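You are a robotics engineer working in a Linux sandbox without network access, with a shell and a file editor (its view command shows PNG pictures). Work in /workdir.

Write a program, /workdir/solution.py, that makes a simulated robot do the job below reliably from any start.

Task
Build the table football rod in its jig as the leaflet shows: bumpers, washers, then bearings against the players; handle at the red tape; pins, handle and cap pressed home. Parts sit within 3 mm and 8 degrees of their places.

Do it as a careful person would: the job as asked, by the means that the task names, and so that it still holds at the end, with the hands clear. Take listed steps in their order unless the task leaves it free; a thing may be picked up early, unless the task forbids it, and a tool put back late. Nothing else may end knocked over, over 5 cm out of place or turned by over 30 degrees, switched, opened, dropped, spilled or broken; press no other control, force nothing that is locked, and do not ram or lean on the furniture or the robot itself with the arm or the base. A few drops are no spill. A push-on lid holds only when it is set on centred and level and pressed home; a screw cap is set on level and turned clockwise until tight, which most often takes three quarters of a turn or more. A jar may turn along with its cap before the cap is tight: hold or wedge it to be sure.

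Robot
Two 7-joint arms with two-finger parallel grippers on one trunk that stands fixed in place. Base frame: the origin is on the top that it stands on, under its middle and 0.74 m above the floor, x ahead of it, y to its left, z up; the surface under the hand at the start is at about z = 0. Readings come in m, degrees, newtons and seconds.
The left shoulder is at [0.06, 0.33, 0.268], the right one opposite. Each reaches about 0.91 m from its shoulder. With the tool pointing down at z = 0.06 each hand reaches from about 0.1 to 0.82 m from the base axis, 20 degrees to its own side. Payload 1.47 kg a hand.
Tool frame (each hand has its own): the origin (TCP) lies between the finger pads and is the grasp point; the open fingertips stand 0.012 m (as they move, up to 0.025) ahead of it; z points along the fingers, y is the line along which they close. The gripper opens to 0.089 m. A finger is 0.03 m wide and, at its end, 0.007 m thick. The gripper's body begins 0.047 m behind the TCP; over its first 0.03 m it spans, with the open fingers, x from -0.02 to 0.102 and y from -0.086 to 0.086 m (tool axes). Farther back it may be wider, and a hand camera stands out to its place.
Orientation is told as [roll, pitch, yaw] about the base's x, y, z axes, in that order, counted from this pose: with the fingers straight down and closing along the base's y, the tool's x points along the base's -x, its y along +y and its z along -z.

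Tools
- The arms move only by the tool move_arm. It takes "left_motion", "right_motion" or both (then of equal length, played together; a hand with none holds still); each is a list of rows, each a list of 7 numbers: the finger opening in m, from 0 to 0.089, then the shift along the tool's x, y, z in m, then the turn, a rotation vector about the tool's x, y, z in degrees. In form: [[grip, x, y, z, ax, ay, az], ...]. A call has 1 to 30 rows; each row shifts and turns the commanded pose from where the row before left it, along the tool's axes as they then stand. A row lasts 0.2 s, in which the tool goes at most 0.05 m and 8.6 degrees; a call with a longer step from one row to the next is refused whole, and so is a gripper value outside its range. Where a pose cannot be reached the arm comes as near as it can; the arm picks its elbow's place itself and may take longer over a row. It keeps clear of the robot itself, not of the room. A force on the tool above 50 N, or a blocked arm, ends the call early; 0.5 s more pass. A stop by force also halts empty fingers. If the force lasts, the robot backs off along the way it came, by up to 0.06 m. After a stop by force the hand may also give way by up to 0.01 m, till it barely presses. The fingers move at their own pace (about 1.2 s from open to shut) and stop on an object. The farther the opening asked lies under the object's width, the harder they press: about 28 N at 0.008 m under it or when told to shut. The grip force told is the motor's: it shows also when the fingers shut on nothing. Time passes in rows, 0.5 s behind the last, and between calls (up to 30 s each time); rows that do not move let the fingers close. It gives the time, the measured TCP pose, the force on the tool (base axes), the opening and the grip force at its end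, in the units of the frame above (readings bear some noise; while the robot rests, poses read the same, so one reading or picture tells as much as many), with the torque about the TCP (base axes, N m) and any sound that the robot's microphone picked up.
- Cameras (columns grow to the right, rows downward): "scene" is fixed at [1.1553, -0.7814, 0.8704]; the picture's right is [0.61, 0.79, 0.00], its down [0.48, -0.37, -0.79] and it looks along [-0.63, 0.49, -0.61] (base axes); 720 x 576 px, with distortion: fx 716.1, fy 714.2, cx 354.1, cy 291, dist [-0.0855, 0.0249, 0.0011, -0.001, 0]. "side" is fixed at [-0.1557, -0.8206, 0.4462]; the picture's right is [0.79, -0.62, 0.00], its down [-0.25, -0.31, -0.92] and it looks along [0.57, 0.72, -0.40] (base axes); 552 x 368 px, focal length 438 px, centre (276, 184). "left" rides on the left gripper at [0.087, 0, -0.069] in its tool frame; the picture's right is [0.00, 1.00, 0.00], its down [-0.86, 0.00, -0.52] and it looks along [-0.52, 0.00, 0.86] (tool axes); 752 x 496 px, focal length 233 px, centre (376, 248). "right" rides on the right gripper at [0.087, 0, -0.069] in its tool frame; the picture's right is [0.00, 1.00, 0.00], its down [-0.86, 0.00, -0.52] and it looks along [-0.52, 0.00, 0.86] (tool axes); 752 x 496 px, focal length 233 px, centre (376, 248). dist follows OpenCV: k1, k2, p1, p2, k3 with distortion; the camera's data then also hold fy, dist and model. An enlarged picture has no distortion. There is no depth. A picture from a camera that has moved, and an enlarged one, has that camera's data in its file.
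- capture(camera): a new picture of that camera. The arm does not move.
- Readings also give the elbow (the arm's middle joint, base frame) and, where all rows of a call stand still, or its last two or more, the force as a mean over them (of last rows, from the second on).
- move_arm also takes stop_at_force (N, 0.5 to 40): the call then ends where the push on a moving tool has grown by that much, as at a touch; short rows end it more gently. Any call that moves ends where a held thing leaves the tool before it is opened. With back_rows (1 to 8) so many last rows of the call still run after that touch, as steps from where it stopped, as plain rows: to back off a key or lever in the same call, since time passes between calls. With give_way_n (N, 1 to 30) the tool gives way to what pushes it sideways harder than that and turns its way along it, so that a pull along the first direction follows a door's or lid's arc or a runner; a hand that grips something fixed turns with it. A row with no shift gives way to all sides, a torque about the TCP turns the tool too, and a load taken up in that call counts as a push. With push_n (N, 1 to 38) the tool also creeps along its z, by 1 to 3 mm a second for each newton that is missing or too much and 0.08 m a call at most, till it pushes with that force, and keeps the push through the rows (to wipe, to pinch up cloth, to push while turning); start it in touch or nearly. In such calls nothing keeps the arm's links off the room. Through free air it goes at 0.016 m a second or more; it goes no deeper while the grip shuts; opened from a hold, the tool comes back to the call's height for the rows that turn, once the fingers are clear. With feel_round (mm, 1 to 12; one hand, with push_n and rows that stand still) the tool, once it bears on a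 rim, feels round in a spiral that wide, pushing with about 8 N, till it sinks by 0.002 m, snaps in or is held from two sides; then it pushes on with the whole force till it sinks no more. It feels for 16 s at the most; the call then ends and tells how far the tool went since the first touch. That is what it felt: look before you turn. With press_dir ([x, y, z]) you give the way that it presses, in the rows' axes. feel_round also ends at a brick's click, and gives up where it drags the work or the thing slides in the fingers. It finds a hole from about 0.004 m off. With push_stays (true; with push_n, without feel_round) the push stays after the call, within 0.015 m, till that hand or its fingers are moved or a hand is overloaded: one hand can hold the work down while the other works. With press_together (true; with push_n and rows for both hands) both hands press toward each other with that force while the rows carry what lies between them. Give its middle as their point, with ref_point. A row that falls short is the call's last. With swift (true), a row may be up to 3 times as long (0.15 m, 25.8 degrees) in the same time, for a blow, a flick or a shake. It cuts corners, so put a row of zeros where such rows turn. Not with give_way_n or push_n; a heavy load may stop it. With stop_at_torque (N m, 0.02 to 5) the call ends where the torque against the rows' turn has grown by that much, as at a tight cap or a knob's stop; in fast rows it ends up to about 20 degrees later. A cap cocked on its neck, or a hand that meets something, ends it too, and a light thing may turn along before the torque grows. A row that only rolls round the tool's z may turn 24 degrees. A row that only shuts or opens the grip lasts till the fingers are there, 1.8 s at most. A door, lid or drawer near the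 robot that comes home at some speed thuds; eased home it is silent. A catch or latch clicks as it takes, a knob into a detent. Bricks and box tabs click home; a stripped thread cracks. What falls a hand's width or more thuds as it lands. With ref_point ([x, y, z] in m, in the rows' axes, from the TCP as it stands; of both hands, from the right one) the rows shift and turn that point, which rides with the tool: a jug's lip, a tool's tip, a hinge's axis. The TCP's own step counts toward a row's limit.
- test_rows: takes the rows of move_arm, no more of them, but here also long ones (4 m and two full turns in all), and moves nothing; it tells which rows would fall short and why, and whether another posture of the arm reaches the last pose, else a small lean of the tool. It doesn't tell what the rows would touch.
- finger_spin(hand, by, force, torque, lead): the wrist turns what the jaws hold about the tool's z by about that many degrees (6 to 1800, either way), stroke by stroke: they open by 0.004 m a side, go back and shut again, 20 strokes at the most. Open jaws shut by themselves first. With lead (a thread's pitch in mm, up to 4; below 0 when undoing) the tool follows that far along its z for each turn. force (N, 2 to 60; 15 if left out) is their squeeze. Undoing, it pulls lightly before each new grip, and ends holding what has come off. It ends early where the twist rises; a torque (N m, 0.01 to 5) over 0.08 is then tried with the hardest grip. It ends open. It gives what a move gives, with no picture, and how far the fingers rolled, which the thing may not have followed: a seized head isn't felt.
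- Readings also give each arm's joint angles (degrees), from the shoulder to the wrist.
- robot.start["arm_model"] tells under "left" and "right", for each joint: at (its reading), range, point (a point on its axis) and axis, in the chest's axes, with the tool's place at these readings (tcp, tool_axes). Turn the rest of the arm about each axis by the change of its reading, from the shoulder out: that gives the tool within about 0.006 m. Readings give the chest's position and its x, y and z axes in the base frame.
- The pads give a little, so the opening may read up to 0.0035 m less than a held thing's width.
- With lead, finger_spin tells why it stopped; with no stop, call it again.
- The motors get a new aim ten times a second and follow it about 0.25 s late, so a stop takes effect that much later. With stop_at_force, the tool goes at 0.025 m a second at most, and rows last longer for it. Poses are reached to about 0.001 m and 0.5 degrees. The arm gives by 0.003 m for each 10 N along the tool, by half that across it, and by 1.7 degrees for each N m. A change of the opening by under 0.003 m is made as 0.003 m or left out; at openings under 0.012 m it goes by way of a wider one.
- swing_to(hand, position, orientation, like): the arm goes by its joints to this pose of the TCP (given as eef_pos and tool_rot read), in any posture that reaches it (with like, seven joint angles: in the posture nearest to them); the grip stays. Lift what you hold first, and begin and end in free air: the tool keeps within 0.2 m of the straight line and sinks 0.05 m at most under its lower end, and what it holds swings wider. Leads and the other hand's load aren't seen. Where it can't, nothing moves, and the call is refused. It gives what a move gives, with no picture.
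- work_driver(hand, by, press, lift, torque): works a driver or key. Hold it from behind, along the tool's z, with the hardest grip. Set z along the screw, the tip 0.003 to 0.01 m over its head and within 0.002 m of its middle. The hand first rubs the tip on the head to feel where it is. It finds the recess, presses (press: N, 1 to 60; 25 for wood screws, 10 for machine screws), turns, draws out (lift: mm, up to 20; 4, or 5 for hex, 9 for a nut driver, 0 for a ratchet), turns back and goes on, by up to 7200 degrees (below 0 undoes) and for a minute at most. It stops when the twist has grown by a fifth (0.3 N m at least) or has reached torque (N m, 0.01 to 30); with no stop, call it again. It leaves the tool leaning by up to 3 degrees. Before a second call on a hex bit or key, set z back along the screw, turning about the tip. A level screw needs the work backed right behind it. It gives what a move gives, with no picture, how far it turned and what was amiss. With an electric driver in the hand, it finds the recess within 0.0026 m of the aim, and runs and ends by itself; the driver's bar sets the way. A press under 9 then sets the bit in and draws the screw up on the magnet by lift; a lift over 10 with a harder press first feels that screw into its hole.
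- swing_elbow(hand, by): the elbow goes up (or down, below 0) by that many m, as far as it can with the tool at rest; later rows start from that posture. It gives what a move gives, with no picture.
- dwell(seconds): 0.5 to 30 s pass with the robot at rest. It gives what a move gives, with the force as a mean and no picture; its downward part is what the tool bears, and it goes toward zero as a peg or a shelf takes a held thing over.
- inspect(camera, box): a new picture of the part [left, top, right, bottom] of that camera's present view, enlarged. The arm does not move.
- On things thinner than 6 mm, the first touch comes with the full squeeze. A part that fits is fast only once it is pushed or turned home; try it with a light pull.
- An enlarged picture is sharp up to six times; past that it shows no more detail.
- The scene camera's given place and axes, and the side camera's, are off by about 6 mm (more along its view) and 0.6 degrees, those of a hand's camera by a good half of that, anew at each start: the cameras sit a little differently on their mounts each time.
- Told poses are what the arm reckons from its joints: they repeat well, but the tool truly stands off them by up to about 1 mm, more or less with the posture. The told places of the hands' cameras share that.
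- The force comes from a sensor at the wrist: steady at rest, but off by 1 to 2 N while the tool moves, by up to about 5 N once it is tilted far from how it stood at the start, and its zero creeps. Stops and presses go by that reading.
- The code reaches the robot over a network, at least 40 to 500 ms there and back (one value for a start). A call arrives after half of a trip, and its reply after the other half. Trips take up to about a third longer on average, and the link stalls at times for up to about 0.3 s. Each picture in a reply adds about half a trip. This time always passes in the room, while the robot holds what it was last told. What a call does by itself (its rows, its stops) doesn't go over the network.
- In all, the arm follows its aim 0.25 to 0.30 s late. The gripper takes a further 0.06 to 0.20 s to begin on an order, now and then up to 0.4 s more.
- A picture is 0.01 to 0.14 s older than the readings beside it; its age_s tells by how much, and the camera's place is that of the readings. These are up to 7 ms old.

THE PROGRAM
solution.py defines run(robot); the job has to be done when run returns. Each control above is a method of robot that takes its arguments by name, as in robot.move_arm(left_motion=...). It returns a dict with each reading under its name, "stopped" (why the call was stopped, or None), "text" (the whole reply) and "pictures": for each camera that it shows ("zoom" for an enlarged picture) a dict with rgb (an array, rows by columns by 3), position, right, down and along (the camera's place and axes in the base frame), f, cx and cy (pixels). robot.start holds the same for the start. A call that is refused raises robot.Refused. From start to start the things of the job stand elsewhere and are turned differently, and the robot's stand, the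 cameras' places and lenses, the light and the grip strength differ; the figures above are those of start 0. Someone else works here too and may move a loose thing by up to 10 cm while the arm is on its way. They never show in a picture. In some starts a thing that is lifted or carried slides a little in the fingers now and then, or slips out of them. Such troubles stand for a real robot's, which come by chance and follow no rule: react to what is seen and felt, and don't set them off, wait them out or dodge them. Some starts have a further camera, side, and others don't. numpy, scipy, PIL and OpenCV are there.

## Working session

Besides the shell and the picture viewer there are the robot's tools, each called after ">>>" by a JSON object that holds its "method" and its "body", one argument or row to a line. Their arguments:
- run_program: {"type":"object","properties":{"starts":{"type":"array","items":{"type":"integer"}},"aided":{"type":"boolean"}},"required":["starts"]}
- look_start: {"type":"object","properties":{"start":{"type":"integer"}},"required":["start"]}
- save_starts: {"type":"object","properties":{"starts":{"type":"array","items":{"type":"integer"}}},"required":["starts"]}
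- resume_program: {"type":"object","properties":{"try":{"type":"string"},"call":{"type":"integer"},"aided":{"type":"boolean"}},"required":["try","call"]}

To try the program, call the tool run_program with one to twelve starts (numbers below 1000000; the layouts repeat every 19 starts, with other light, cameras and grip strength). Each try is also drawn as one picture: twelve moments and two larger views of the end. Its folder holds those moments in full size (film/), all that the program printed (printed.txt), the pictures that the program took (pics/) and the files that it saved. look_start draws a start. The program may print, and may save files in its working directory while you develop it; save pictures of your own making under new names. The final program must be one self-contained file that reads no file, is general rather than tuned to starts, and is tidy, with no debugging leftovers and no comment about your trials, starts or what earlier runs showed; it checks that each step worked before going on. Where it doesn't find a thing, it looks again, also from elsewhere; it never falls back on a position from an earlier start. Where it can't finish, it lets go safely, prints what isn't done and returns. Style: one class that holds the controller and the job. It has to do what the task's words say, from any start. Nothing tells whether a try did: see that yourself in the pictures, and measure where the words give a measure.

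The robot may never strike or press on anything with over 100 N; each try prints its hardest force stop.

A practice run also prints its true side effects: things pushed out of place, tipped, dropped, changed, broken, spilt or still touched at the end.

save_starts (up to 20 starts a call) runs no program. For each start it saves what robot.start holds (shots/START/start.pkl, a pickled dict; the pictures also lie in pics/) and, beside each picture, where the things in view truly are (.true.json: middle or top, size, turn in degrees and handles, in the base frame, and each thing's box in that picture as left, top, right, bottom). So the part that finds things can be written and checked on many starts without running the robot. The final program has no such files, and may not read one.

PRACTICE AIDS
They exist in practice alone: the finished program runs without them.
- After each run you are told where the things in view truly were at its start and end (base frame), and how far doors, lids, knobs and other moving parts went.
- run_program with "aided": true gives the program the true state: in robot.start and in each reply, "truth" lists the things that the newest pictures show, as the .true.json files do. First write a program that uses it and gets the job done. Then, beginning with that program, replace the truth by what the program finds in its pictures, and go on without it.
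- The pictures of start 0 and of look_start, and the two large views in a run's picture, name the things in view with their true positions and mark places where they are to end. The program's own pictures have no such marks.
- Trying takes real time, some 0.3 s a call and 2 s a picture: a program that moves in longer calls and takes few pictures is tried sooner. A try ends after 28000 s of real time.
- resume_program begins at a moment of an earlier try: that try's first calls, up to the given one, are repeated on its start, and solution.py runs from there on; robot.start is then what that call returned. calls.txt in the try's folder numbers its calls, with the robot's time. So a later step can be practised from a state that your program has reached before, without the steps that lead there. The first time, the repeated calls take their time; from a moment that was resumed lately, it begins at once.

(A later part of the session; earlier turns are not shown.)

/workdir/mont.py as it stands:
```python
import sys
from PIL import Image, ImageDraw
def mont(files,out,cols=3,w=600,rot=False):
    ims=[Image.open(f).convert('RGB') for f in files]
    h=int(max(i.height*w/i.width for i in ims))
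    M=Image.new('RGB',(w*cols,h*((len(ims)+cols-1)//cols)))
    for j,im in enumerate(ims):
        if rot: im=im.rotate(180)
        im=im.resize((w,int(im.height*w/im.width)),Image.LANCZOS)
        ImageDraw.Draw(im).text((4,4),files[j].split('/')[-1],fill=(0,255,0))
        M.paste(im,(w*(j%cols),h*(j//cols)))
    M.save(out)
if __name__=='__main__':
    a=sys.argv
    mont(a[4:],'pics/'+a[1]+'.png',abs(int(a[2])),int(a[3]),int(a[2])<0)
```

```bash
cd /workdir; cat runs/006_start0/printed.txt | cut -c1-900
```

```text
left [0.39 0.27 0.25] -> [0.3898, 0.2705, 0.2498] [-0.1, 0.0, 0.0] F [0.1, 0.2, -0.2] w 0.0888 0.1 stop None pics []
  >> ["left joints allow a turn about the tool's z of: [80.0, -360.0]"] {'stopped': None, "left joints allow a turn about the tool's z of": [80.0, -360.0]}
{'stopped': None, 'text': 'left hand would fall short: row 1 (row 1: joint 2, 7 at its end (1 is at the shoulder); short by 0.002 m and 37.0 degrees; another posture of the arm reaches the last pose)', 'left hand would fall short': 'row 1 (row 1: joint 2, 7 at its end (1 is at the shoulder); short by 0.002 m and 37.0 degrees; another posture of the arm reaches the last pose)', 'truth': [{'name': 'football player', 'centre': [0.297, 0.191, 0.013], 'size': [0.04, 0.118, 0.026], 'yaw': -80.0, 'tilt': 0, 'foot_top_z': [0.0, 0.026]}, {'name': 'player chest', 'centre': [0.409, -0.06, 0.007], 'size': [0.04, 0.04, 0.014], 'yaw': 160.0, 'tilt': 0, 'foot_top_z': [0.0, 0.014]}, {'name': 'football player', 'centre': [0.39, 0.269, 0.013], 'size': [0.04, 0.118, 0.026], 'yaw': -92.0, 'tilt': 0, 'foot_top_z': [0.0, 0.026]}, {'name': 'player chest', 'centre': [0.125, 0.084, 0.007], 'size': [0.04, 0.04, 0
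{'stopped': None, 'text': 'every row is in reach', 'every row is in reach': '', 'truth': [{'name': 'football player', 'centre': [0.297, 0.191, 0.013], 'size': [0.04, 0.118, 0.026], 'yaw': -80.0, 'tilt': 0, 'foot_top_z': [0.0, 0.026]}, {'name': 'player chest', 'centre': [0.409, -0.06, 0.007], 'size': [0.04, 0.04, 0.014], 'yaw': 160.0, 'tilt': 0, 'foot_top_z': [0.0, 0.014]}, {'name': 'football player', 'centre': [0.39, 0.269, 0.013], 'size': [0.04, 0.118, 0.026], 'yaw': -92.0, 'tilt': 0, 'foot_top_z': [0.0, 0.026]}, {'name': 'player chest', 'centre': [0.125, 0.084, 0.007], 'size': [0.04, 0.04, 0.014], 'yaw': 155.0, 'tilt': 0, 'foot_top_z': [0.0, 0.014]}, {'name': 'football player', 'centre': [0.366, 0.362, 0.013], 'size': [0.04, 0.118, 0.026], 'yaw': -84.0, 'tilt': 0, 'foot_top_z': [0.0, 0.026]}, {'name': 'player chest', 'centre': [0.454, -0.184, 0.007], 'size': [0.04, 0.04, 0.014], 'yaw':
{'stopped': None, 'text': 'left hand would fall short: row 1 (row 1: joint 7 at its end (1 is at the shoulder); short by 0.249 m and 0.0 degrees; no clear posture reaches the last pose from here)', 'left hand would fall short': 'row 1 (row 1: joint 7 at its end (1 is at the shoulder); short by 0.249 m and 0.0 degrees; no clear posture reaches the last pose from here)', 'truth': [{'name': 'football player', 'centre': [0.297, 0.191, 0.013], 'size': [0.04, 0.118, 0.026], 'yaw': -80.0, 'tilt': 0, 'foot_top_z': [0.0, 0.026]}, {'name': 'player chest', 'centre': [0.409, -0.06, 0.007], 'size': [0.04, 0.04, 0.014], 'yaw': 160.0, 'tilt': 0, 'foot_top_z': [0.0, 0.014]}, {'name': 'football player', 'centre': [0.39, 0.269, 0.013], 'size': [0.04, 0.118, 0.026], 'yaw': -92.0, 'tilt': 0, 'foot_top_z': [0.0, 0.026]}, {'name': 'player chest', 'centre': [0.125, 0.084, 0.007], 'size': [0.04, 0.04, 0.014], '
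left [0.39 0.27 0.25] -> [0.3888, 0.2705, 0.2514] [-0.2, -0.1, -82.2] F [-0.2, 0.3, -0.2] w 0.0888 0.2 stop None pics []
  >> ['left hand out of reach, approached as far as the arm can: row 11 (row 11: joint 2, 7 at its end (1 is at the shoulder); short by 0.001 m and 6.0 degrees)', "left joints allow a turn about the tool's z of: [0.0, -360.0]"] {'stopped': None, 'left hand out of reach, approached as far as the arm can': 'row 11 (row 11: joint 2, 7 at its end (1 is at the shoulder); short by 0.001 m and 6.0 degrees)', "left joints allow a turn about the tool's z of": [0.0, -360.0]}
[143.7, -115.6, -28.9, 127.5, -72.1, 152.8, -175.2]
  >> ["left joints allow a turn about the tool's z of: [0.0, -360.0]"] {'stopped': None, "left joints allow a turn about the tool's z of": [0.0, -360.0]}
[-0.2, 0.1, -74.3] [139.7, -113.5, -32.3, 127.8, -71.4, 149.0, -169.2]
  >> [] {'stopped': None}
12.3 [0.3898, 0.2701, 0.25] [0.1, 0.1, -180.0] [58.8, -37.1, -39.8, 138.0, -23.7, 73.3, 32.3]
  >> [] {'stopped': None}
14.4 [0.3903, 0.2698, 0.2496] [0.0, -0.1, -90.0] [-1.3, -27.6, 9.9, 139.0, 5.1, 68.2, 95.6]
  >> [] {'stopped': None}
16.9 [0.39, 0.2702, 0.2494] [0.0, 0.1, -0.1] [-88.0, -86.1, 52.1, 131.9, 59.6, 114.3, 132.0]
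  >> [] {'stopped': None}
18.1 [0.3898, 0.2701, 0.2498] [0.0, 0.0, -0.2] [-0.1, 0.3, -0.2]
  >> [] {'stopped': None}
19.2 [0.3898, 0.2701, 0.2498] [0.0, 0.0, -0.2] [0.0, 0.2, -0.2]
  >> [] {'stopped': None}
20.4 [0.3898, 0.2701, 0.2498] [0.0, 0.0, -0.2] [-0.2, 0.2, -0.1]
22.0 [0.3092, 0.2703, 0.2096] [0.0, -0.3, -0.2]
23.2 [0.31, 0.2699, 0.2101] [0.0, 0.0, -0.2] [0.1, 0.3, 0.0]
24.3 [0.31, 0.27, 0.2101] [0.0, 0.0, -0.2] [0.0, 0.4, 0.0]
26.1 [0.389, 0.2704, 0.2498] [0.0, -0.1, -0.2]
27.3 [0.389, 0.2704, 0.2498] [0.0, 0.0, -0.2] [-0.1, 0.0, -0.3]
28.4 [0.389, 0.2704, 0.2498] [0.0, 0.0, -0.2] [-0.1, 0.0, -0.2]
30.3 [0.3101, 0.2694, 0.2097] [0.0, 0.0, -0.2]
31.4 [0.31, 0.2695, 0.2096] [0.0, 0.0, -0.2] [-0.1, 0.0, -0.3]
32.6 [0.31, 0.2695, 0.2096] [0.0, 0.0, -0.2] [-0.1, 0.0, -0.3]
34.4 [0.39, 0.2701, 0.2505] [0.0, -0.1, -0.2]
35.5 [0.3899, 0.2701, 0.2504] [0.0, 0.0, -0.2] [0.0, 0.0, -0.5]
36.7 [0.39, 0.2701, 0.2504] [0.0, 0.0, -0.2] [0.0, 0.1, -0.5]
37.8 [0.3085, 0.2706, 0.2096] [0.0, -0.2, -0.1]
38.9 [0.3096, 0.2702, 0.2096] [0.0, 0.0, -0.2] [0.2, 0.3, 0.1]
40.0 [0.3096, 0.2702, 0.2096] [0.0, 0.0, -0.2] [0.0, 0.3, 0.1]
41.1 [0.3906, 0.27, 0.2502] [0.0, 0.2, -0.2]
42.2 [0.3898, 0.2705, 0.2497] [0.0, 0.0, -0.2] [-0.5, -0.2, 0.3]
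43.4 [0.3899, 0.2705, 0.2497] [0.0, 0.0, -0.2] [-0.6, -0.1, 0.2]
0.0002 44.2 [0.3898, 0.2705, 0.2497] [0.0, 0.0, -0.2]
0.0002 45.1 [0.3898, 0.2705, 0.2497] [0.0, 0.0, -0.2]
0.0002 46.0 [0.3898, 0.2705, 0.2497] [0.0, 0.0, -0.2]
0.0005 46.8 [0.389, 0.271, 0.2499] [0.0, 0.0, -0.2]
0.0005 47.7 [0.3896, 0.2717, 0.2496] [0.0, 0.0, -0.2]
-0.0005 48.5 [0.3895, 0.2718, 0.2496] [0.0, 0.0, -0.2]
-0.0005 49.4 [0.3888, 0.2708, 0.2496] [0.0, 0.0, -0.2]
-0.0002 50.3 [0.3888, 0.2709, 0.2496] [0.0, 0.0, -0.2]
-0.0002 51.1 [0.3898, 0.2703, 0.2496] [0.0, 0.0, -0.2]
0.001 52.0 [0.3896, 0.2717, 0.2495] [0.0, 0.0, -0.2]
-0.001 52.9 [0.3897, 0.2702, 0.2496] [0.0, 0.0, -0.2]
{'stopped': None, 'text': 'taken', 'taken': '', 'truth': [{'name': 'football player', 'centre': [0.297, 0.191, 0.013], 'size': [0.04, 0.118, 0.026], 'yaw': -80.0, 'tilt': 0, 'foot_top_z': [0.0, 0.026]}, {'name': 'player chest', 'centre': [0.409, -0.06, 0.007], 'size': [0.04, 0.04, 0.014], 'yaw': 160.0, 'tilt': 0, 'foot_top_z': [0.0, 0.014]}, {'name': 'football player', 'centre': [0.39, 0.269, 0.013], 'size': [0.04, 0.118, 0.026], 'yaw': -92.0, 'tilt': 0, 'foot_top_z': [0.0, 0.026]}, {'name': 'player chest', 'centre': [0.125, 0.084, 0.007], 'size': [0.04, 0.04, 0.014], 'yaw': 155.0, 'tilt': 0, 'foot_top_z': [0.0, 0.014]}, {'name': 'football player', 'centre': [0.366, 0.362, 0.013], 'size': [0.04, 0.118, 0.026], 'yaw': -84.0, 'tilt': 0, 'foot_top_z': [0.0, 0.026]}, {'name': 'player chest', 'centre': [0.454, -0.184, 0.007], 'size': [0.04, 0.04, 0.014], 'yaw': 79.0, 'tilt': 0, 'foot_top_z': 
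```

```bash
cd /workdir
cat > lib0.py <<'E'
import numpy as np, pickle
from scipy.spatial.transform import Rotation as Rot
from PIL import Image
R0=np.diag([-1.,1.,-1.])
def rpy2R(rpy): return Rot.from_euler('xyz',rpy,degrees=True).as_matrix()@R0
def R2rpy(R): return Rot.from_matrix(R@R0.T).as_euler('xyz',degrees=True)
SH={'left':np.array([.06,.33]),'right':np.array([.06,-.33])}
class B:
    def __init__(s,robot):
        s.r=robot; s.last=robot.start; s.n=0
        s.p={h:np.array(robot.start[h+'_eef_pos']) for h in('left','right')}
        s.R={h:rpy2R(robot.start[h+'_tool_rot']) for h in('left','right')}
        s.g={h:min(0.089,robot.start[h+'_grip_width']) for h in('left','right')}
    def psi(s,h,p,R):
        y=R[:,1]; yaw=np.degrees(np.arctan2(-y[0],y[1])); d=p[:2]-SH[h]
        az=np.degrees(np.arctan2(d[1],d[0])); return az+(yaw-az)%360
    def rows(s,h,p,R,g=None,step=0.045,rs=8.0,unwrap=True):
        p=np.array(p,float)
        if g is None: g=s.g[h]
        a=s.psi(h,s.p[h],s.R[h]); b=s.psi(h,p,R)
        if not unwrap: b=a+(b-a+180)%360-180
        Z=lambda t: Rot.from_euler('z',t,degrees=True).as_matrix()
        A=Z(-a)@s.R[h]; Bm=Z(-b)@R
        rv=Rot.from_matrix(A.T@Bm).as_rotvec()
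        n=int(max(1,np.ceil(np.linalg.norm(p-s.p[h])/step),np.ceil((abs(b-a)+np.degrees(np.linalg.norm(rv)))/rs)))
        out=[];Rc=s.R[h]
        for i in range(1,n+1):
            d=Rc.T@(p-s.p[h])/n
            Rn=Z(a+(b-a)*i/n)@A@Rot.from_rotvec(rv*i/n).as_matrix()
            out.append([g,*map(float,d),*map(float,Rot.from_matrix(Rc.T@Rn).as_rotvec(degrees=True))])
            Rc=Rn
        s.p[h]=p;s.R[h]=R;s.g[h]=g
        return out
    def go(s,h,p,rpy=None,g=None,step=0.045,R=None,unwrap=True,**k):
        if R is None: R=s.R[h] if rpy is None else rpy2R(rpy)
        rows=s.rows(h,p,R,g,step,unwrap=unwrap)
        for i in range(0,len(rows),30):
            o=s.r.move_arm(**{h+'_motion':rows[i:i+30]},**k)
            s.last=o
            if o['stopped'] or 'out of reach' in o['text']:
                print([l for l in o['text'].split('\n') if 'reach' in l or 'stop' in l])
                s.p[h]=np.array(o[h+'_eef_pos']); s.R[h]=rpy2R(o[h+'_tool_rot']); break
        print(h[0],o[h+'_eef_pos'],o[h+'_tool_rot'],'F',o[h+'_contact_force'],'w',o[h+'_grip_width'],o[h+'_grasp_force'],np.round(o[h+'_joint angles']).astype(int))
        return o
    def save(s,name,pic):
        Image.fromarray(pic['rgb']).save(name+'.png'); pickle.dump(pic,open(name+'.pkl','wb'))
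    def cap(s,h,name):
        o=s.r.capture(camera=h); s.save(name,o['pictures'][h]); return o['pictures'][h]
    def zoom(s,h,box,name):
        o=s.r.inspect(camera=h,box=[int(b) for b in box]); p=o['pictures']['zoom']; p['hand']=h; p['tcp']=s.last[h+'_eef_pos']; p['rot']=s.last[h+'_tool_rot']; s.save(name,p); return p
    def cam(s,h):
        R=s.R[h]; a=np.radians(31.03)
        return dict(position=s.p[h]+R@np.array([0.087,0,-0.069]),right=R@np.array([0,1,0.]),down=R@np.array([-np.cos(a),0,-np.sin(a)]),along=R@np.array([-np.sin(a),0,np.cos(a)]),f=232.7,cx=376,cy=248)
    def zat(s,h,P,width,name):
        c=s.cam(h); d=np.array(P)-c['position']; z=d@c['along']
        u=c['cx']+c['f']*(d@c['right'])/z; v=c['cy']+c['f']*(d@c['down'])/z
        w=min(752,max(60,c['f']*width/z)); hh=w*496/752
        u=min(max(u,w/2),752-w/2); v=min(max(v,hh/2),496-hh/2)
        return s.zoom(h,[u-w/2,v-hh/2,u+w/2,v+hh/2],name)
    def view(s,h,P,dist,pitch,yaw,width,name,off=10):
        R=rpy2R([0,pitch,yaw])
        a=np.radians(31.03-off)
        d=R@np.array([-np.sin(a),0,np.cos(a)])
        c=np.array(P)-d*dist
        s.go(h,c-R@np.array([0.087,0,-0.069]),R=R)
        s.last=s.r.dwell(seconds=0.5)
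        return s.zat(h,P,width,name)
E
cp lib0.py solution.py; cat >> solution.py <<'E'
def run(robot):
    b=B(robot)
    b.go('right',[0.30,-0.45,0.25],[0,0,-90])
    b.go('left',[0.36,0.25,0.25],[0,0,90])
    b.view('left',[0.39,0.269,0.013],0.20,21,90,0.15,'pl_top')
    b.view('left',[0.39,0.269,0.013],0.22,-30,90,0.15,'pl_side')
    b.view('left',[0.39,0.269,0.013],0.22,-25,150,0.12,'pl_head')
    b.view('left',[0.32,0.09,0.02],0.20,21,90,0.16,'pk_top')
    b.view('left',[0.32,0.09,0.02],0.22,-30,90,0.14,'pk_side')
    b.view('left',[0.32,0.09,0.02],0.22,-20,180,0.14,'pk_side2')
    b.view('left',[0.188,0.23,0.02],0.22,-20,200,0.1,'rest')
    b.go('left',[0.30,0.45,0.25],[0,0,90])
    b.go('right',[0.36,-0.20,0.25],[0,0,-20])
    b.view('right',[0.409,-0.06,0.01],0.20,21,-20,0.08,'ch_top')
    b.view('right',[0.409,-0.06,0.01],0.22,-25,-20,0.08,'ch_side')
    b.view('right',[0.409,-0.06,0.01],0.22,-25,-110,0.08,'ch_side2')
    b.go('right',[0.36,-0.30,0.25],[0,0,-90])
    b.view('right',[0.44,-0.32,0.02],0.20,21,-90,0.18,'tr_top')
    b.view('right',[0.44,-0.44,0.02],0.20,21,-90,0.2,'tr_top2')
    b.view('right',[0.44,-0.42,0.02],0.25,-25,-70,0.16,'tr_side')
    b.view('right',[0.57,-0.34,0.005],0.2,0,-60,0.12,'pins')
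    b.view('right',[0.44,-0.36,0.02],0.25,-20,-30,0.22,'tr_side2')
    b.go('right',[0.36,-0.30,0.25],[0,0,-180])
    b.view('right',[0.188,-0.44,0.02],0.22,0,-180,0.2,'rod_end')
    b.view('right',[0.188,-0.07,0.02],0.2,0,-180,0.1,'rod_mid')
    b.go('right',[0.36,-0.30,0.25],[0,0,-90])
    b.view('right',[0.44,-0.44,0.02],0.25,-25,90,0.16,'tr_side3')
E
```

```text
(no output)
```

>>> {"method": "run_program", "body": {
  "starts": [0]
}}

```text
start 0: the program ran to its end; ended at 96 s after 61 calls; force stops 0; side effects: none; picture: runs/007_start0/film.png
truly, at the start (base frame, m): football player middle [0.297, 0.191, 0.013], turned -80.0 degrees; player chest middle [0.409, -0.06, 0.007], turned 160.0 degrees; football player middle [0.39, 0.269, 0.013], turned -92.0 degrees; player chest middle [0.125, 0.084, 0.007], turned 155.0 degrees; football player middle [0.366, 0.362, 0.013], turned -84.0 degrees; player chest middle [0.454, -0.184, 0.007], turned 79.0 degrees; player rod middle [0.188, -0.07, 0.022], turned 90.0 degrees; rod bumper middle [0.405, -0.27, 0.019], turned 90.0 degrees; rod bumper middle [0.473, -0.27, 0.019], turned 90.0 degrees; rod washer middle [0.405, -0.318, 0.021], turned 90.0 degrees; rod washer middle [0.473, -0.318, 0.021], turned 90.0 degrees; rod bearing middle [0.405, -0.366, 0.025], turned -126.0 degrees; rod bearing middle [0.473, -0.366, 0.025], turned -126.0 degrees; end cap middle [0.473, -0.439, 0.017], turned -90.0 degrees; push pin middle [0.572, -0.318, 0.004], turned 173.0 degrees; push pin middle [0.611, -0.364, 0.004], turned 61.0 degrees
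truly, at the end (base frame, m): football player middle [0.297, 0.191, 0.013], turned -80.0 degrees; player chest middle [0.409, -0.06, 0.007], turned 160.0 degrees; football player middle [0.39, 0.269, 0.013], turned -92.0 degrees; player chest middle [0.125, 0.084, 0.007], turned 155.0 degrees; football player middle [0.366, 0.362, 0.013], turned -84.0 degrees; player chest middle [0.454, -0.184, 0.007], turned 79.0 degrees; player rod middle [0.188, -0.07, 0.022], turned 90.0 degrees; rod bumper middle [0.405, -0.27, 0.019], turned 90.0 degrees; rod bumper middle [0.473, -0.27, 0.019], turned 90.0 degrees; rod washer middle [0.405, -0.318, 0.021], turned 90.0 degrees; rod washer middle [0.473, -0.318, 0.021], turned 90.0 degrees; rod bearing middle [0.405, -0.366, 0.025], turned -126.0 degrees; rod bearing middle [0.473, -0.366, 0.025], turned -126.0 degrees; end cap middle [0.473, -0.439, 0.017], turned -90.0 degrees; push pin middle [0.572, -0.318, 0.004], turned 173.0 degrees; push pin middle [0.611, -0.364, 0.004], turned 61.0 degrees
0.3] w 0.0888 0.1 [ 29  -2   6 136 -27  66 -40]
l [0.4337, 0.2437, 0.1398] [-0.1, -25.2, 150.1] F [-0.1, 0.1, -0.5] w 0.0888 0.0 [ 20  10  -3 119  -6  76 -11]
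l [0.3197, 0.1456, 0.1246] [0.0, 20.9, 90.0] F [0.2, 0.4, 0.0] w 0.0888 0.0 [ 42 -28 -17 165  20  34 -79]
l [0.3202, 0.0285, 0.1426] [-0.1, -29.9, 90.2] F [0.3, -0.4, -0.4] w 0.0888 0.0 [ 44  13  15 116 -18  79 -22]
l [0.3589, 0.0899, 0.1504] [0.0, -20.2, -179.8] F [0.2, 0.2, -0.5] w 0.0888 0.1 [ 30   2   2 126  12  69  27]
l [0.2238, 0.2433, 0.1511] [0.3, -20.0, -159.9] F [0.1, 0.8, -0.3] w 0.0888 0.0 [ 21 -42  -7 164   8  74  34]
l [0.2996, 0.45, 0.251] [0.1, 0.0, 89.9] F [-0.5, -0.1, 0.2] w 0.0888 0.0 [ 34 -62 -42 146 -36  89 -78]
r [0.3599, -0.1994, 0.2503] [-0.1, -0.1, -20.0] F [0.0, 0.6, 0.2] w 0.0888 0.1 [  60  -34  -31  140  -18   72 -120]
r [0.4619, -0.0791, 0.1147] [-0.1, 21.0, -20.0] F [0.3, 0.2, 0.4] w 0.0888 0.0 [  62   25  -41  109   32   72 -154]
r [0.3619, -0.0422, 0.1372] [0.2, -25.1, -20.2] F [0.3, 0.3, -0.1] w 0.0888 0.0 [ 92  -7 -39 142 -43  44 -75]
r [0.4259, -0.0118, 0.1368] [0.0, -24.9, -110.0] F [0.1, 0.4, -0.4] w 0.0888 0.2 [ 80  33 -42  96   9  81 -35]
r [0.3611, -0.2992, 0.2509] [0.1, -0.4, -90.0] F [0.1, 0.5, -0.1] w 0.0888 0.1 [ 67 -53 -45 141 -35  84 -49]
r [0.4407, -0.3757, 0.1247] [-0.1, 20.9, -89.7] F [0.2, 0.6, -0.1] w 0.0888 0.0 [ 74 -61 -84 136 -45  64 -69]
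r [0.4407, -0.496, 0.1252] [0.0, 20.7, -89.8] F [-0.2, 0.4, -0.2] w 0.0888 0.1 [ 70 -63 -88 125 -45  74 -84]
r [0.4155, -0.3519, 0.168] [-0.2, -25.2, -69.8] F [-0.4, 0.6, -0.2] w 0.0888 0.0 [ 74 -40 -57 147 -61  74 -58]
r [0.578, -0.3519, 0.1229] [-0.3, 0.1, -59.9] F [0.0, 0.3, 0.2] w 0.0888 0.2 [ 114  -49 -102  110  -52   68  -88]
r [0.3893, -0.3307, 0.1739] [0.1, -20.2, -30.3] F [0.1, 0.4, -0.2] w 0.0888 0.0 [ 63 -59 -52 159 -65  70 -97]
r [0.3598, -0.2994, 0.2498] [0.0, -0.1, 179.8] F [0.1, 0.9, -0.2] w 0.0888 0.1 [ 43 -41 -30 143 -20  74  25]
r [0.18, -0.4391, 0.1564] [-0.1, 0.1, -180.0] F [0.0, 0.2, -0.2] w 0.0888 0.1 [  6 -92 -41 172 -41  98   1]
["right hand out of reach, approached as far as the arm can: row 3 (row 3: the arm would meet the robot's body; short by 0.036 m and 0.0 degrees)"]
r [0.1784, -0.3523, 0.1517] [0.1, 0.0, -180.0] F [0.3, 0.3, 0.3] w 0.0888 0.1 [-24 -94  13 180  12  94 -24]
r [0.3604, -0.3, 0.2513] [-0.2, 0.0, -90.0] F [0.1, 0.3, 0.1] w 0.0888 0.0 [ -2 -34   6 144   4  71 -88]
r [0.4397, -0.5131, 0.168] [0.2, -25.1, 89.7] F [0.1, 0.3, 0.2] w 0.0888 0.0 [-36   6   0 120  21  71  44]
```

```bash
cd /workdir/runs/007_start0; python3 ../../mont.py x 1 1 2>/dev/null; cd /workdir; D=runs/007_start0; python3 mont.py m 3 660 $D/{pl_top,pl_side,pl_head,pk_top,pk_side,pk_side2,ch_top,ch_side,ch_side2}.png;  python3 mont.py m2 3 660 $D/{tr_top,tr_top2,tr_side,tr_side2,tr_side3,pins,rod_end,rod_mid,rest}.png
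```

```text
(no output)
```

View /workdir/pics/m.png

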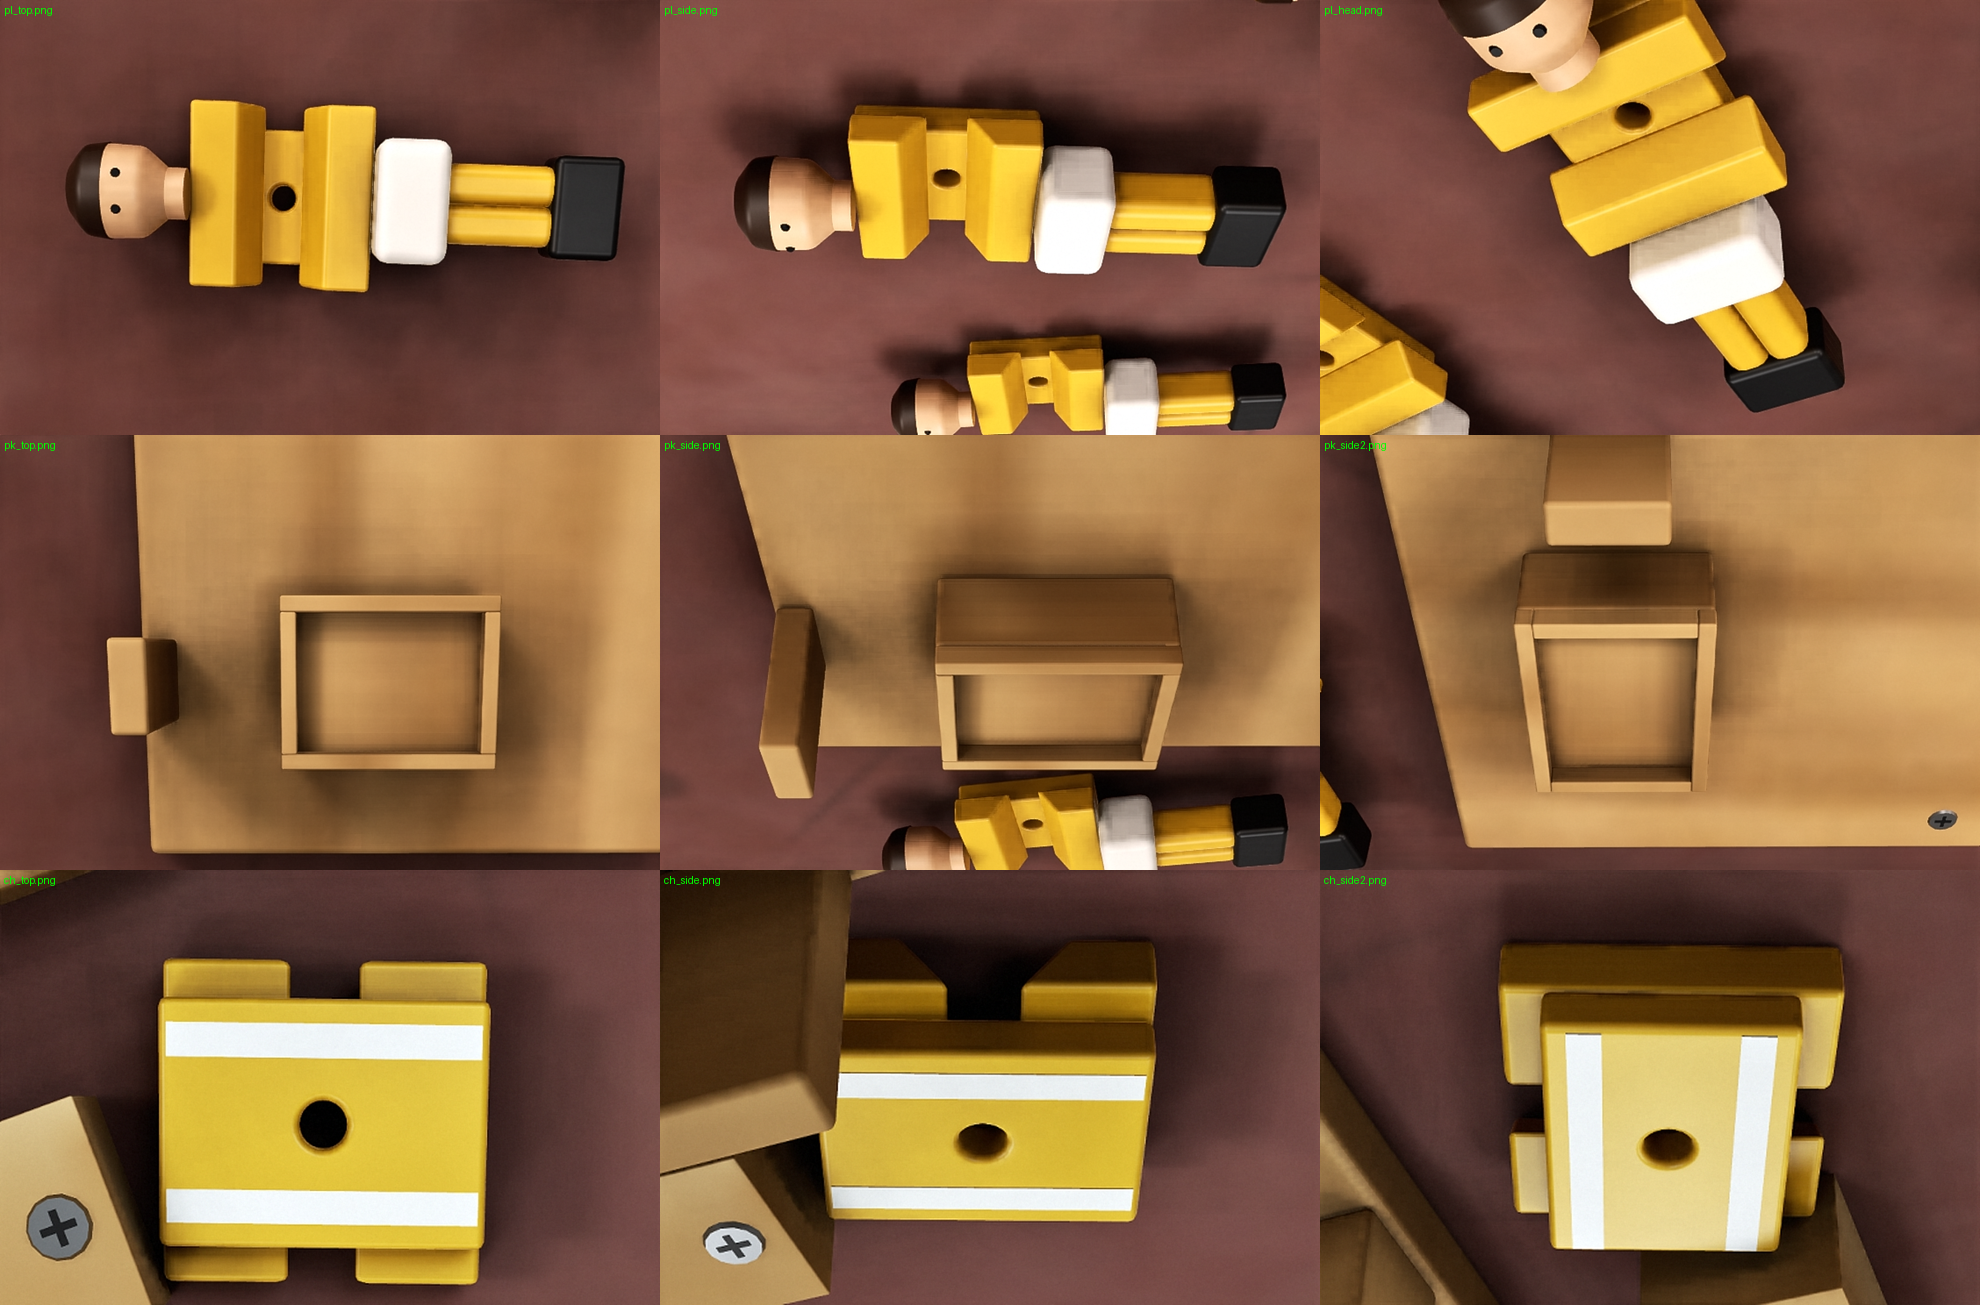

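View /workdir/pics/m2.png

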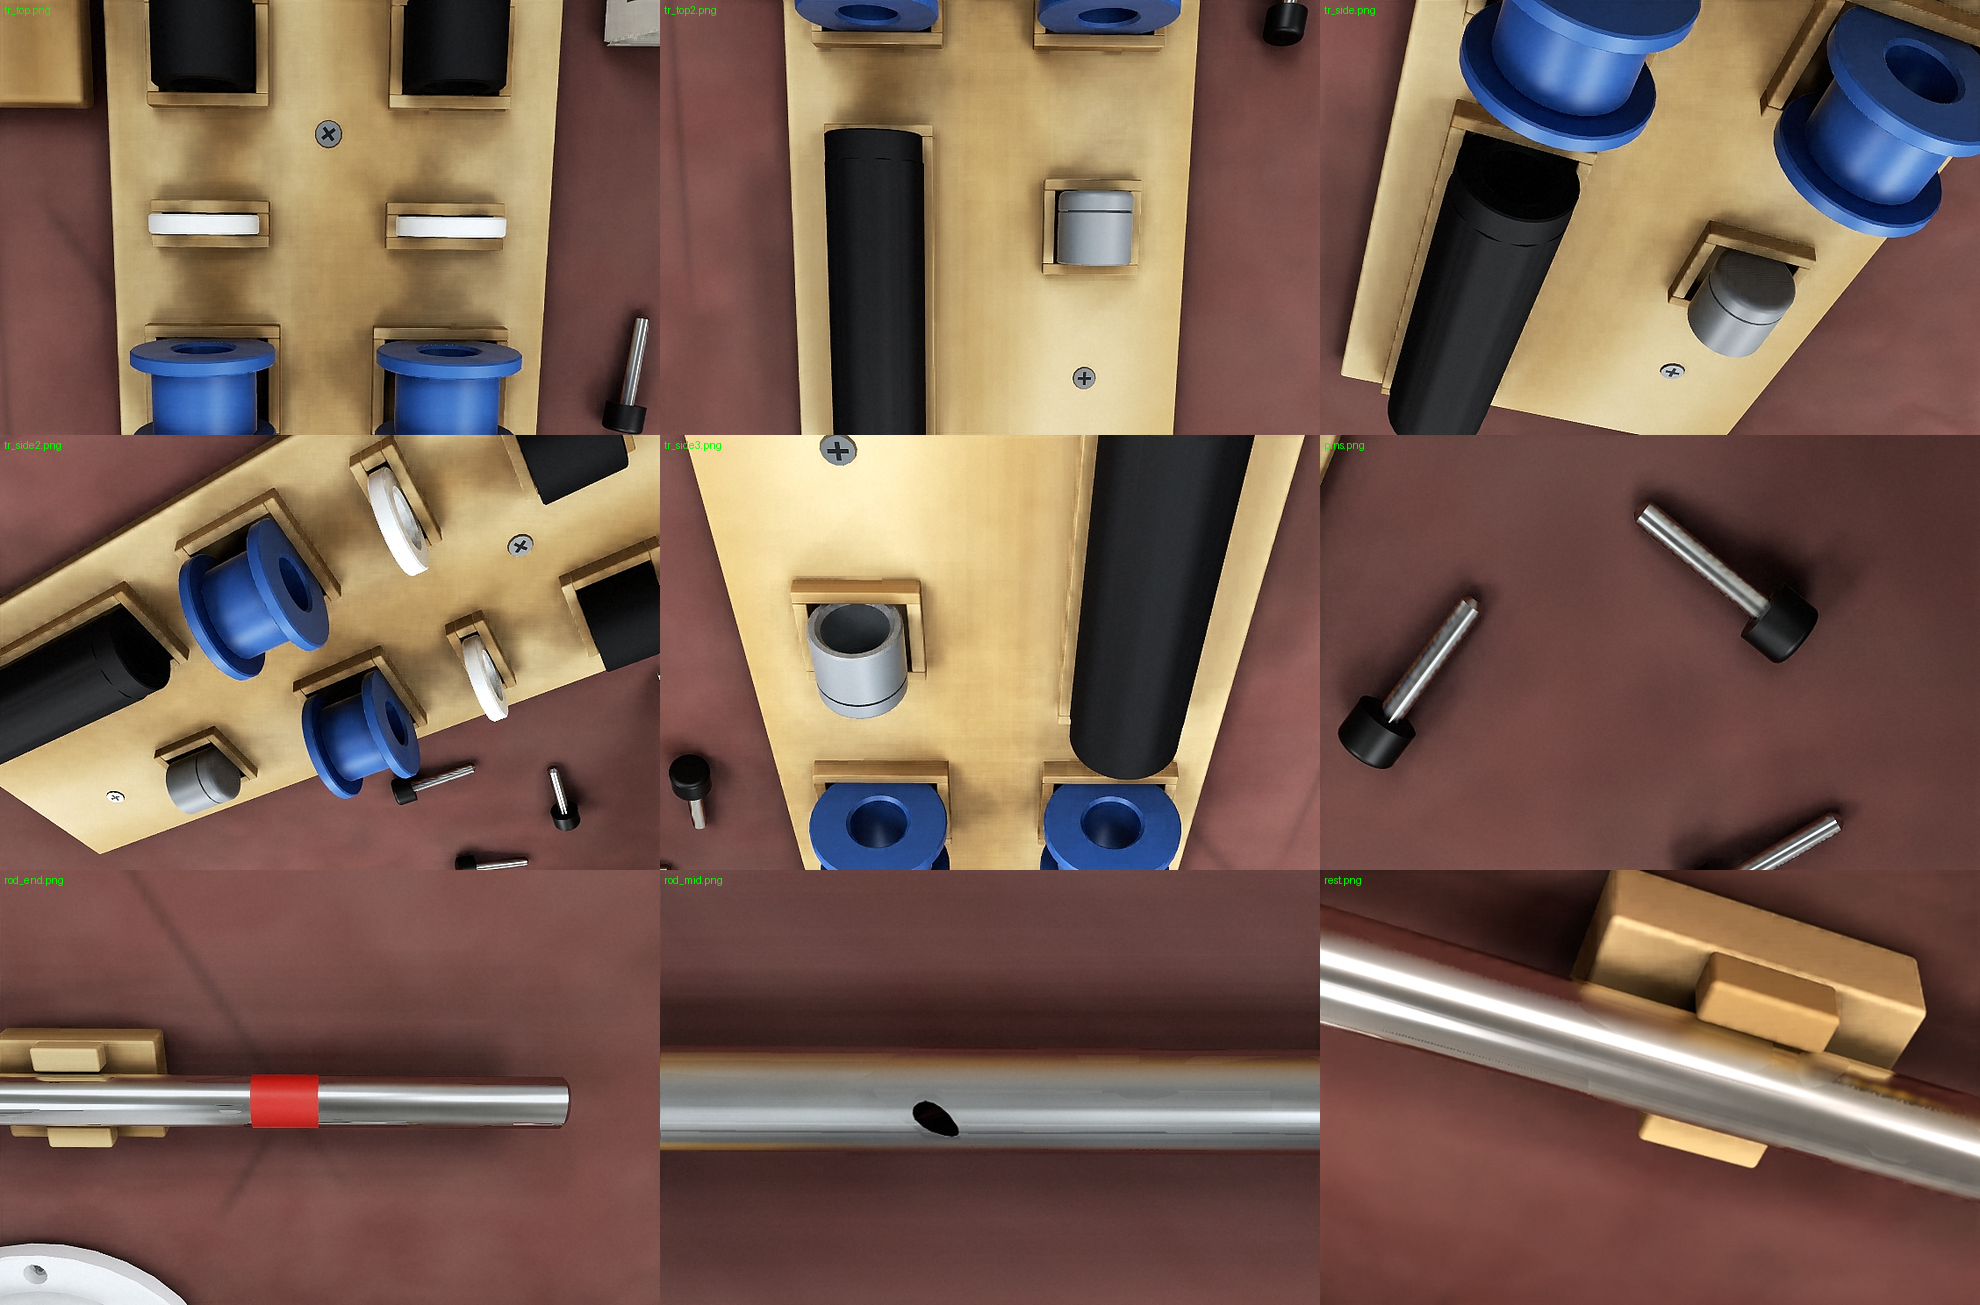

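```bash
cd /workdir
cat > v.py <<'E'
import numpy as np, cv2, pickle
def proj(p,P):
    d=np.asarray(P,float)-p['position']; z=d@p['along']
    return np.stack([p['cx']+p['f']*(d@p['right'])/z, p['cy']+p['f']*(d@p['down'])/z],-1)
def ray(p,uv):
    uv=np.asarray(uv,float)
    return p['along']+((uv[...,0:1]-p['cx'])*p['right']+(uv[...,1:2]-p['cy'])*p['down'])/p['f']
def back(p,uv,z):
    r=ray(p,uv); return p['position']+r*((z-p['position'][2])/r[...,2:3])
def load(f): return pickle.load(open(f,'rb'))
E
python3 - <<'E'
from v import *
for i in range(19):
    s=load(f'shots/{i}/start.pkl')
    print(i,[(c,p['rgb'].shape[:2],p['f'],p['cx'],p['cy'],'dist' in p) for c,p in s['pictures'].items() if c in('left','right')], np.round(s['arm_model']['left']['point'][0],3))
s=load('shots/0/start.pkl');p=s['pictures']['left']
print(back(p,[(182,54),(324,54),(213,146),(333,145),(69,41),(433,40),(421,160)],0.006))
E
cp lib0.py solution.py; cat >> solution.py <<'E'
def run(robot):
    b=B(robot)
    b.go('right',[0.30,-0.45,0.25],[0,0,-90])
    k=0
    for h,sg in (('left',1),('right',-1)):
        b.go(h,[0.34,-0.07,0.25],[0,0,0])
        for yaw,pitch,d in ((0,0,.26),(0,20,.2),(45,-20,.28),(90,0,.26),(90,20,.2),(135,-20,.28),(180,0,.26),(180,20,.2),(225,-10,.28),(270,10,.26)):
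            b.view(h,[0.315,-0.07,0.006],d,pitch,yaw*sg,0.26,'cal%d'%k);k+=1
        b.go(h,[0.30,0.0,0.25],[0,0,sg*90])
        b.go(h,[0.30,sg*0.45,0.25],[0,0,sg*90])
E
```

```text
0 [('right', (496, 752), 232.7, 376.0, 248.0, False), ('left', (496, 752), 232.7, 376.0, 248.0, False)] [0.06 0.33 0.  ]
1 [('right', (496, 752), 232.7, 376.0, 248.0, False), ('left', (496, 752), 232.7, 376.0, 248.0, False)] [0.06 0.33 0.  ]
2 [('right', (496, 752), 232.7, 376.0, 248.0, False), ('left', (496, 752), 232.7, 376.0, 248.0, False)] [0.06 0.33 0.  ]
3 [('right', (496, 752), 232.7, 376.0, 248.0, False), ('left', (496, 752), 232.7, 376.0, 248.0, False)] [0.06 0.33 0.  ]
4 [('right', (496, 752), 232.7, 376.0, 248.0, False), ('left', (496, 752), 232.7, 376.0, 248.0, False)] [0.06 0.33 0.  ]
5 [('right', (496, 752), 232.7, 376.0, 248.0, False), ('left', (496, 752), 232.7, 376.0, 248.0, False)] [0.06 0.33 0.  ]
6 [('right', (496, 752), 232.7, 376.0, 248.0, False), ('left', (496, 752), 232.7, 376.0, 248.0, False)] [0.06 0.33 0.  ]
7 [('right', (496, 752), 232.7, 376.0, 248.0, False), ('left', (496, 752), 232.7, 376.0, 248.0, False)] [0.06 0.33 0.  ]
8 [('right', (496, 752), 232.7, 376.0, 248.0, False), ('left', (496, 752), 232.7, 376.0, 248.0, False)] [0.06 0.33 0.  ]
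9 [('right', (496, 752), 232.7, 376.0, 248.0, False), ('left', (496, 752), 232.7, 376.0, 248.0, False)] [0.06 0.33 0.  ]
10 [('right', (496, 752), 232.7, 376.0, 248.0, False), ('left', (496, 752), 232.7, 376.0, 248.0, False)] [0.06 0.33 0.  ]
11 [('right', (496, 752), 232.7, 376.0, 248.0, False), ('left', (496, 752), 232.7, 376.0, 248.0, False)] [0.06 0.33 0.  ]
12 [('right', (496, 752), 232.7, 376.0, 248.0, False), ('left', (496, 752), 232.7, 376.0, 248.0, False)] [0.06 0.33 0.  ]
13 [('right', (496, 752), 232.7, 376.0, 248.0, False), ('left', (496, 752), 232.7, 376.0, 248.0, False)] [0.06 0.33 0.  ]
14 [('right', (496, 752), 232.7, 376.0, 248.0, False), ('left', (496, 752), 232.7, 376.0, 248.0, False)] [0.06 0.33 0.  ]
15 [('right', (496, 752), 232.7, 376.0, 248.0, False), ('left', (496, 752), 232.7, 376.0, 248.0, False)] [0.06 0.33 0.  ]
16 [('right', (496, 752), 232.7, 376.0, 248.0, False), ('left', (496, 752), 232.7, 376.0, 248.0, False)] [0.06 0.33 0.  ]
17 [('right', (496, 752), 232.7, 376.0, 248.0, False), ('left', (496, 752), 232.7, 376.0, 248.0, False)] [0.06 0.33 0.  ]
18 [('right', (496, 752), 232.7, 376.0, 248.0, False), ('left', (496, 752), 232.7, 376.0, 248.0, False)] [0.06 0.33 0.  ]
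[[ 0.24096528 -0.15761857  0.006     ]
 [ 0.24078842  0.01638085  0.006     ]
 [ 0.34509779 -0.15713909  0.006     ]
 [ 0.34364648  0.01770557  0.006     ]
 [ 0.22899095 -0.28770634  0.006     ]
 [ 0.22761663  0.14844314  0.006     ]
 [ 0.36431551  0.14780438  0.006     ]]
```

>>> {"method": "run_program", "body": {
  "starts": [0]
}}

```text
start 0: the program ran to its end; ended at 100 s after 67 calls; force stops 0; side effects: none; picture: runs/008_start0/film.png
truly, at the start (base frame, m): football player middle [0.297, 0.191, 0.013], turned -80.0 degrees; player chest middle [0.409, -0.06, 0.007], turned 160.0 degrees; football player middle [0.39, 0.269, 0.013], turned -92.0 degrees; player chest middle [0.125, 0.084, 0.007], turned 155.0 degrees; football player middle [0.366, 0.362, 0.013], turned -84.0 degrees; player chest middle [0.454, -0.184, 0.007], turned 79.0 degrees; player rod middle [0.188, -0.07, 0.022], turned 90.0 degrees; rod bumper middle [0.405, -0.27, 0.019], turned 90.0 degrees; rod bumper middle [0.473, -0.27, 0.019], turned 90.0 degrees; rod washer middle [0.405, -0.318, 0.021], turned 90.0 degrees; rod washer middle [0.473, -0.318, 0.021], turned 90.0 degrees; rod bearing middle [0.405, -0.366, 0.025], turned -126.0 degrees; rod bearing middle [0.473, -0.366, 0.025], turned -126.0 degrees; end cap middle [0.473, -0.439, 0.017], turned -90.0 degrees; push pin middle [0.572, -0.318, 0.004], turned 173.0 degrees; push pin middle [0.611, -0.364, 0.004], turned 61.0 degrees
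truly, at the end (base frame, m): football player middle [0.297, 0.191, 0.013], turned -80.0 degrees; player chest middle [0.409, -0.06, 0.007], turned 160.0 degrees; football player middle [0.39, 0.269, 0.013], turned -92.0 degrees; player chest middle [0.125, 0.084, 0.007], turned 155.0 degrees; football player middle [0.366, 0.362, 0.013], turned -84.0 degrees; player chest middle [0.454, -0.184, 0.007], turned 79.0 degrees; player rod middle [0.188, -0.07, 0.022], turned 90.0 degrees; rod bumper middle [0.405, -0.27, 0.019], turned 90.0 degrees; rod bumper middle [0.473, -0.27, 0.019], turned 90.0 degrees; rod washer middle [0.405, -0.318, 0.021], turned 90.0 degrees; rod washer middle [0.473, -0.318, 0.021], turned 90.0 degrees; rod bearing middle [0.405, -0.366, 0.025], turned -126.0 degrees; rod bearing middle [0.473, -0.366, 0.025], turned -126.0 degrees; end cap middle [0.473, -0.439, 0.017], turned -90.0 degrees; push pin middle [0.572, -0.318, 0.004], turned 173.0 degrees; push pin middle [0.611, -0.364, 0.004], turned 61.0 degrees
6] [-0.3, -19.8, 45.4] F [-0.1, 0.3, -0.4] w 0.0888 0.1 [ 71  15   3 106 -19  70 -52]
l [0.3145, -0.0765, 0.1801] [0.0, 0.2, 89.8] F [0.0, 0.4, 0.1] w 0.0888 0.0 [ 61   5  -3 120   0  56 -33]
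l [0.3153, -0.0148, 0.1104] [0.1, 19.9, 90.2] F [-0.3, 0.1, 0.0] w 0.0888 0.2 [ 58  -4  -7 148  31  23 -66]
l [0.3698, -0.1255, 0.1818] [0.0, -19.8, 135.0] F [-0.6, 0.1, -0.1] w 0.0888 0.1 [ 61  36 -10  73   8  91   6]
l [0.3211, -0.0694, 0.1787] [0.1, -0.1, 179.9] F [-0.1, 0.1, -0.7] w 0.0888 0.1 [ 71   5 -15 120   2  56  56]
l [0.2601, -0.07, 0.1112] [0.1, 19.9, 179.9] F [0.0, -0.8, 0.2] w 0.0888 0.1 [ 79   3 -10 137 -31  37  94]
l [0.3475, -0.0372, 0.1922] [-0.1, -10.1, -135.2] F [-0.1, 0.2, -0.3] w 0.0888 0.2 [ 65   1 -18 122  13  57  86]
l [0.3143, -0.0939, 0.1777] [0.1, 9.8, -90.0] F [-0.1, 0.0, -0.1] w 0.0888 0.1 [ 78  14 -18 107  -1  68 150]
l [0.2997, -0.0003, 0.2492] [0.2, 0.0, 89.9] F [-0.2, -0.3, 0.0] w 0.0888 0.1 [ 80 -14 -24 126  -6  66 -31]
l [0.2994, 0.4502, 0.2475] [0.2, 0.2, 90.1] F [-0.5, -0.5, -0.5] w 0.0888 0.1 [ 45 -72 -46 145 -43  98 -69]
r [0.3395, -0.0691, 0.2502] [-0.5, 0.0, 0.2] F [0.1, 0.8, 0.2] w 0.0888 0.1 [  71  -19  -25  131   -9   68 -129]
r [0.3086, -0.0694, 0.1801] [-0.3, 0.0, 0.0] F [-0.2, 0.6, 0.1] w 0.0888 0.1 [  73  -20  -25  143  -10   55 -125]
r [0.3691, -0.0696, 0.1112] [0.1, 20.0, 0.3] F [0.1, 0.1, -0.1] w 0.0888 0.1 [  70   12  -37  124   20   65 -159]
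r [0.2597, -0.0146, 0.1822] [0.0, -19.8, -44.9] F [0.1, 0.3, 0.0] w 0.0888 0.0 [ 77 -10  -9 135 -22  64 -55]
r [0.3148, -0.0645, 0.1794] [-0.1, 0.1, -90.1] F [0.1, 0.4, 0.0] w 0.0888 0.1 [ 68 -17 -21 142  -7  54 -38]
r [0.3143, -0.1244, 0.1109] [0.0, 20.2, -90.1] F [0.2, 0.0, 0.0] w 0.0888 0.0 [ 66 -28 -40 165   0  27 -61]
r [0.3698, -0.0146, 0.1818] [-0.1, -20.0, -135.0] F [-0.2, 0.3, 0.0] w 0.0888 0.1 [ 61  14 -17 106   4  81  -3]
r [0.3213, -0.0701, 0.1794] [-0.2, 0.2, -180.0] F [-0.2, 0.2, 0.1] w 0.0888 0.0 [ 62 -17 -17 142  -6  54  50]
r [0.2599, -0.0707, 0.1111] [-0.1, 20.2, 179.7] F [0.0, 0.2, 0.3] w 0.0888 0.1 [ 55 -22   4 163 -31  32  85]
r [0.3474, -0.1033, 0.1928] [0.2, -10.0, 135.0] F [-0.3, 0.2, 0.0] w 0.0888 0.1 [ 53 -17 -19 140   5  59  77]
r [0.3146, -0.0463, 0.1781] [-0.1, 9.9, 90.0] F [-0.1, 0.0, -0.3] w 0.0888 0.1 [ 50  -8   2 133  -7  63 145]
r [0.2998, -0.0005, 0.2499] [-0.2, 0.2, -89.8] F [0.1, 0.3, 0.1] w 0.0888 0.1 [ 73 -13 -18 127  -4  66 -33]
r [0.3001, -0.4503, 0.2495] [-0.1, 0.0, -89.9] F [-0.2, 0.5, -0.1] w 0.0888 0.1 [ 41 -67 -44 145 -40  94 -73]
```

```bash
cd /workdir; D=runs/008_start0; python3 mont.py m 5 390 $D/cal{0..9}.png
```

```text
(no output)
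```

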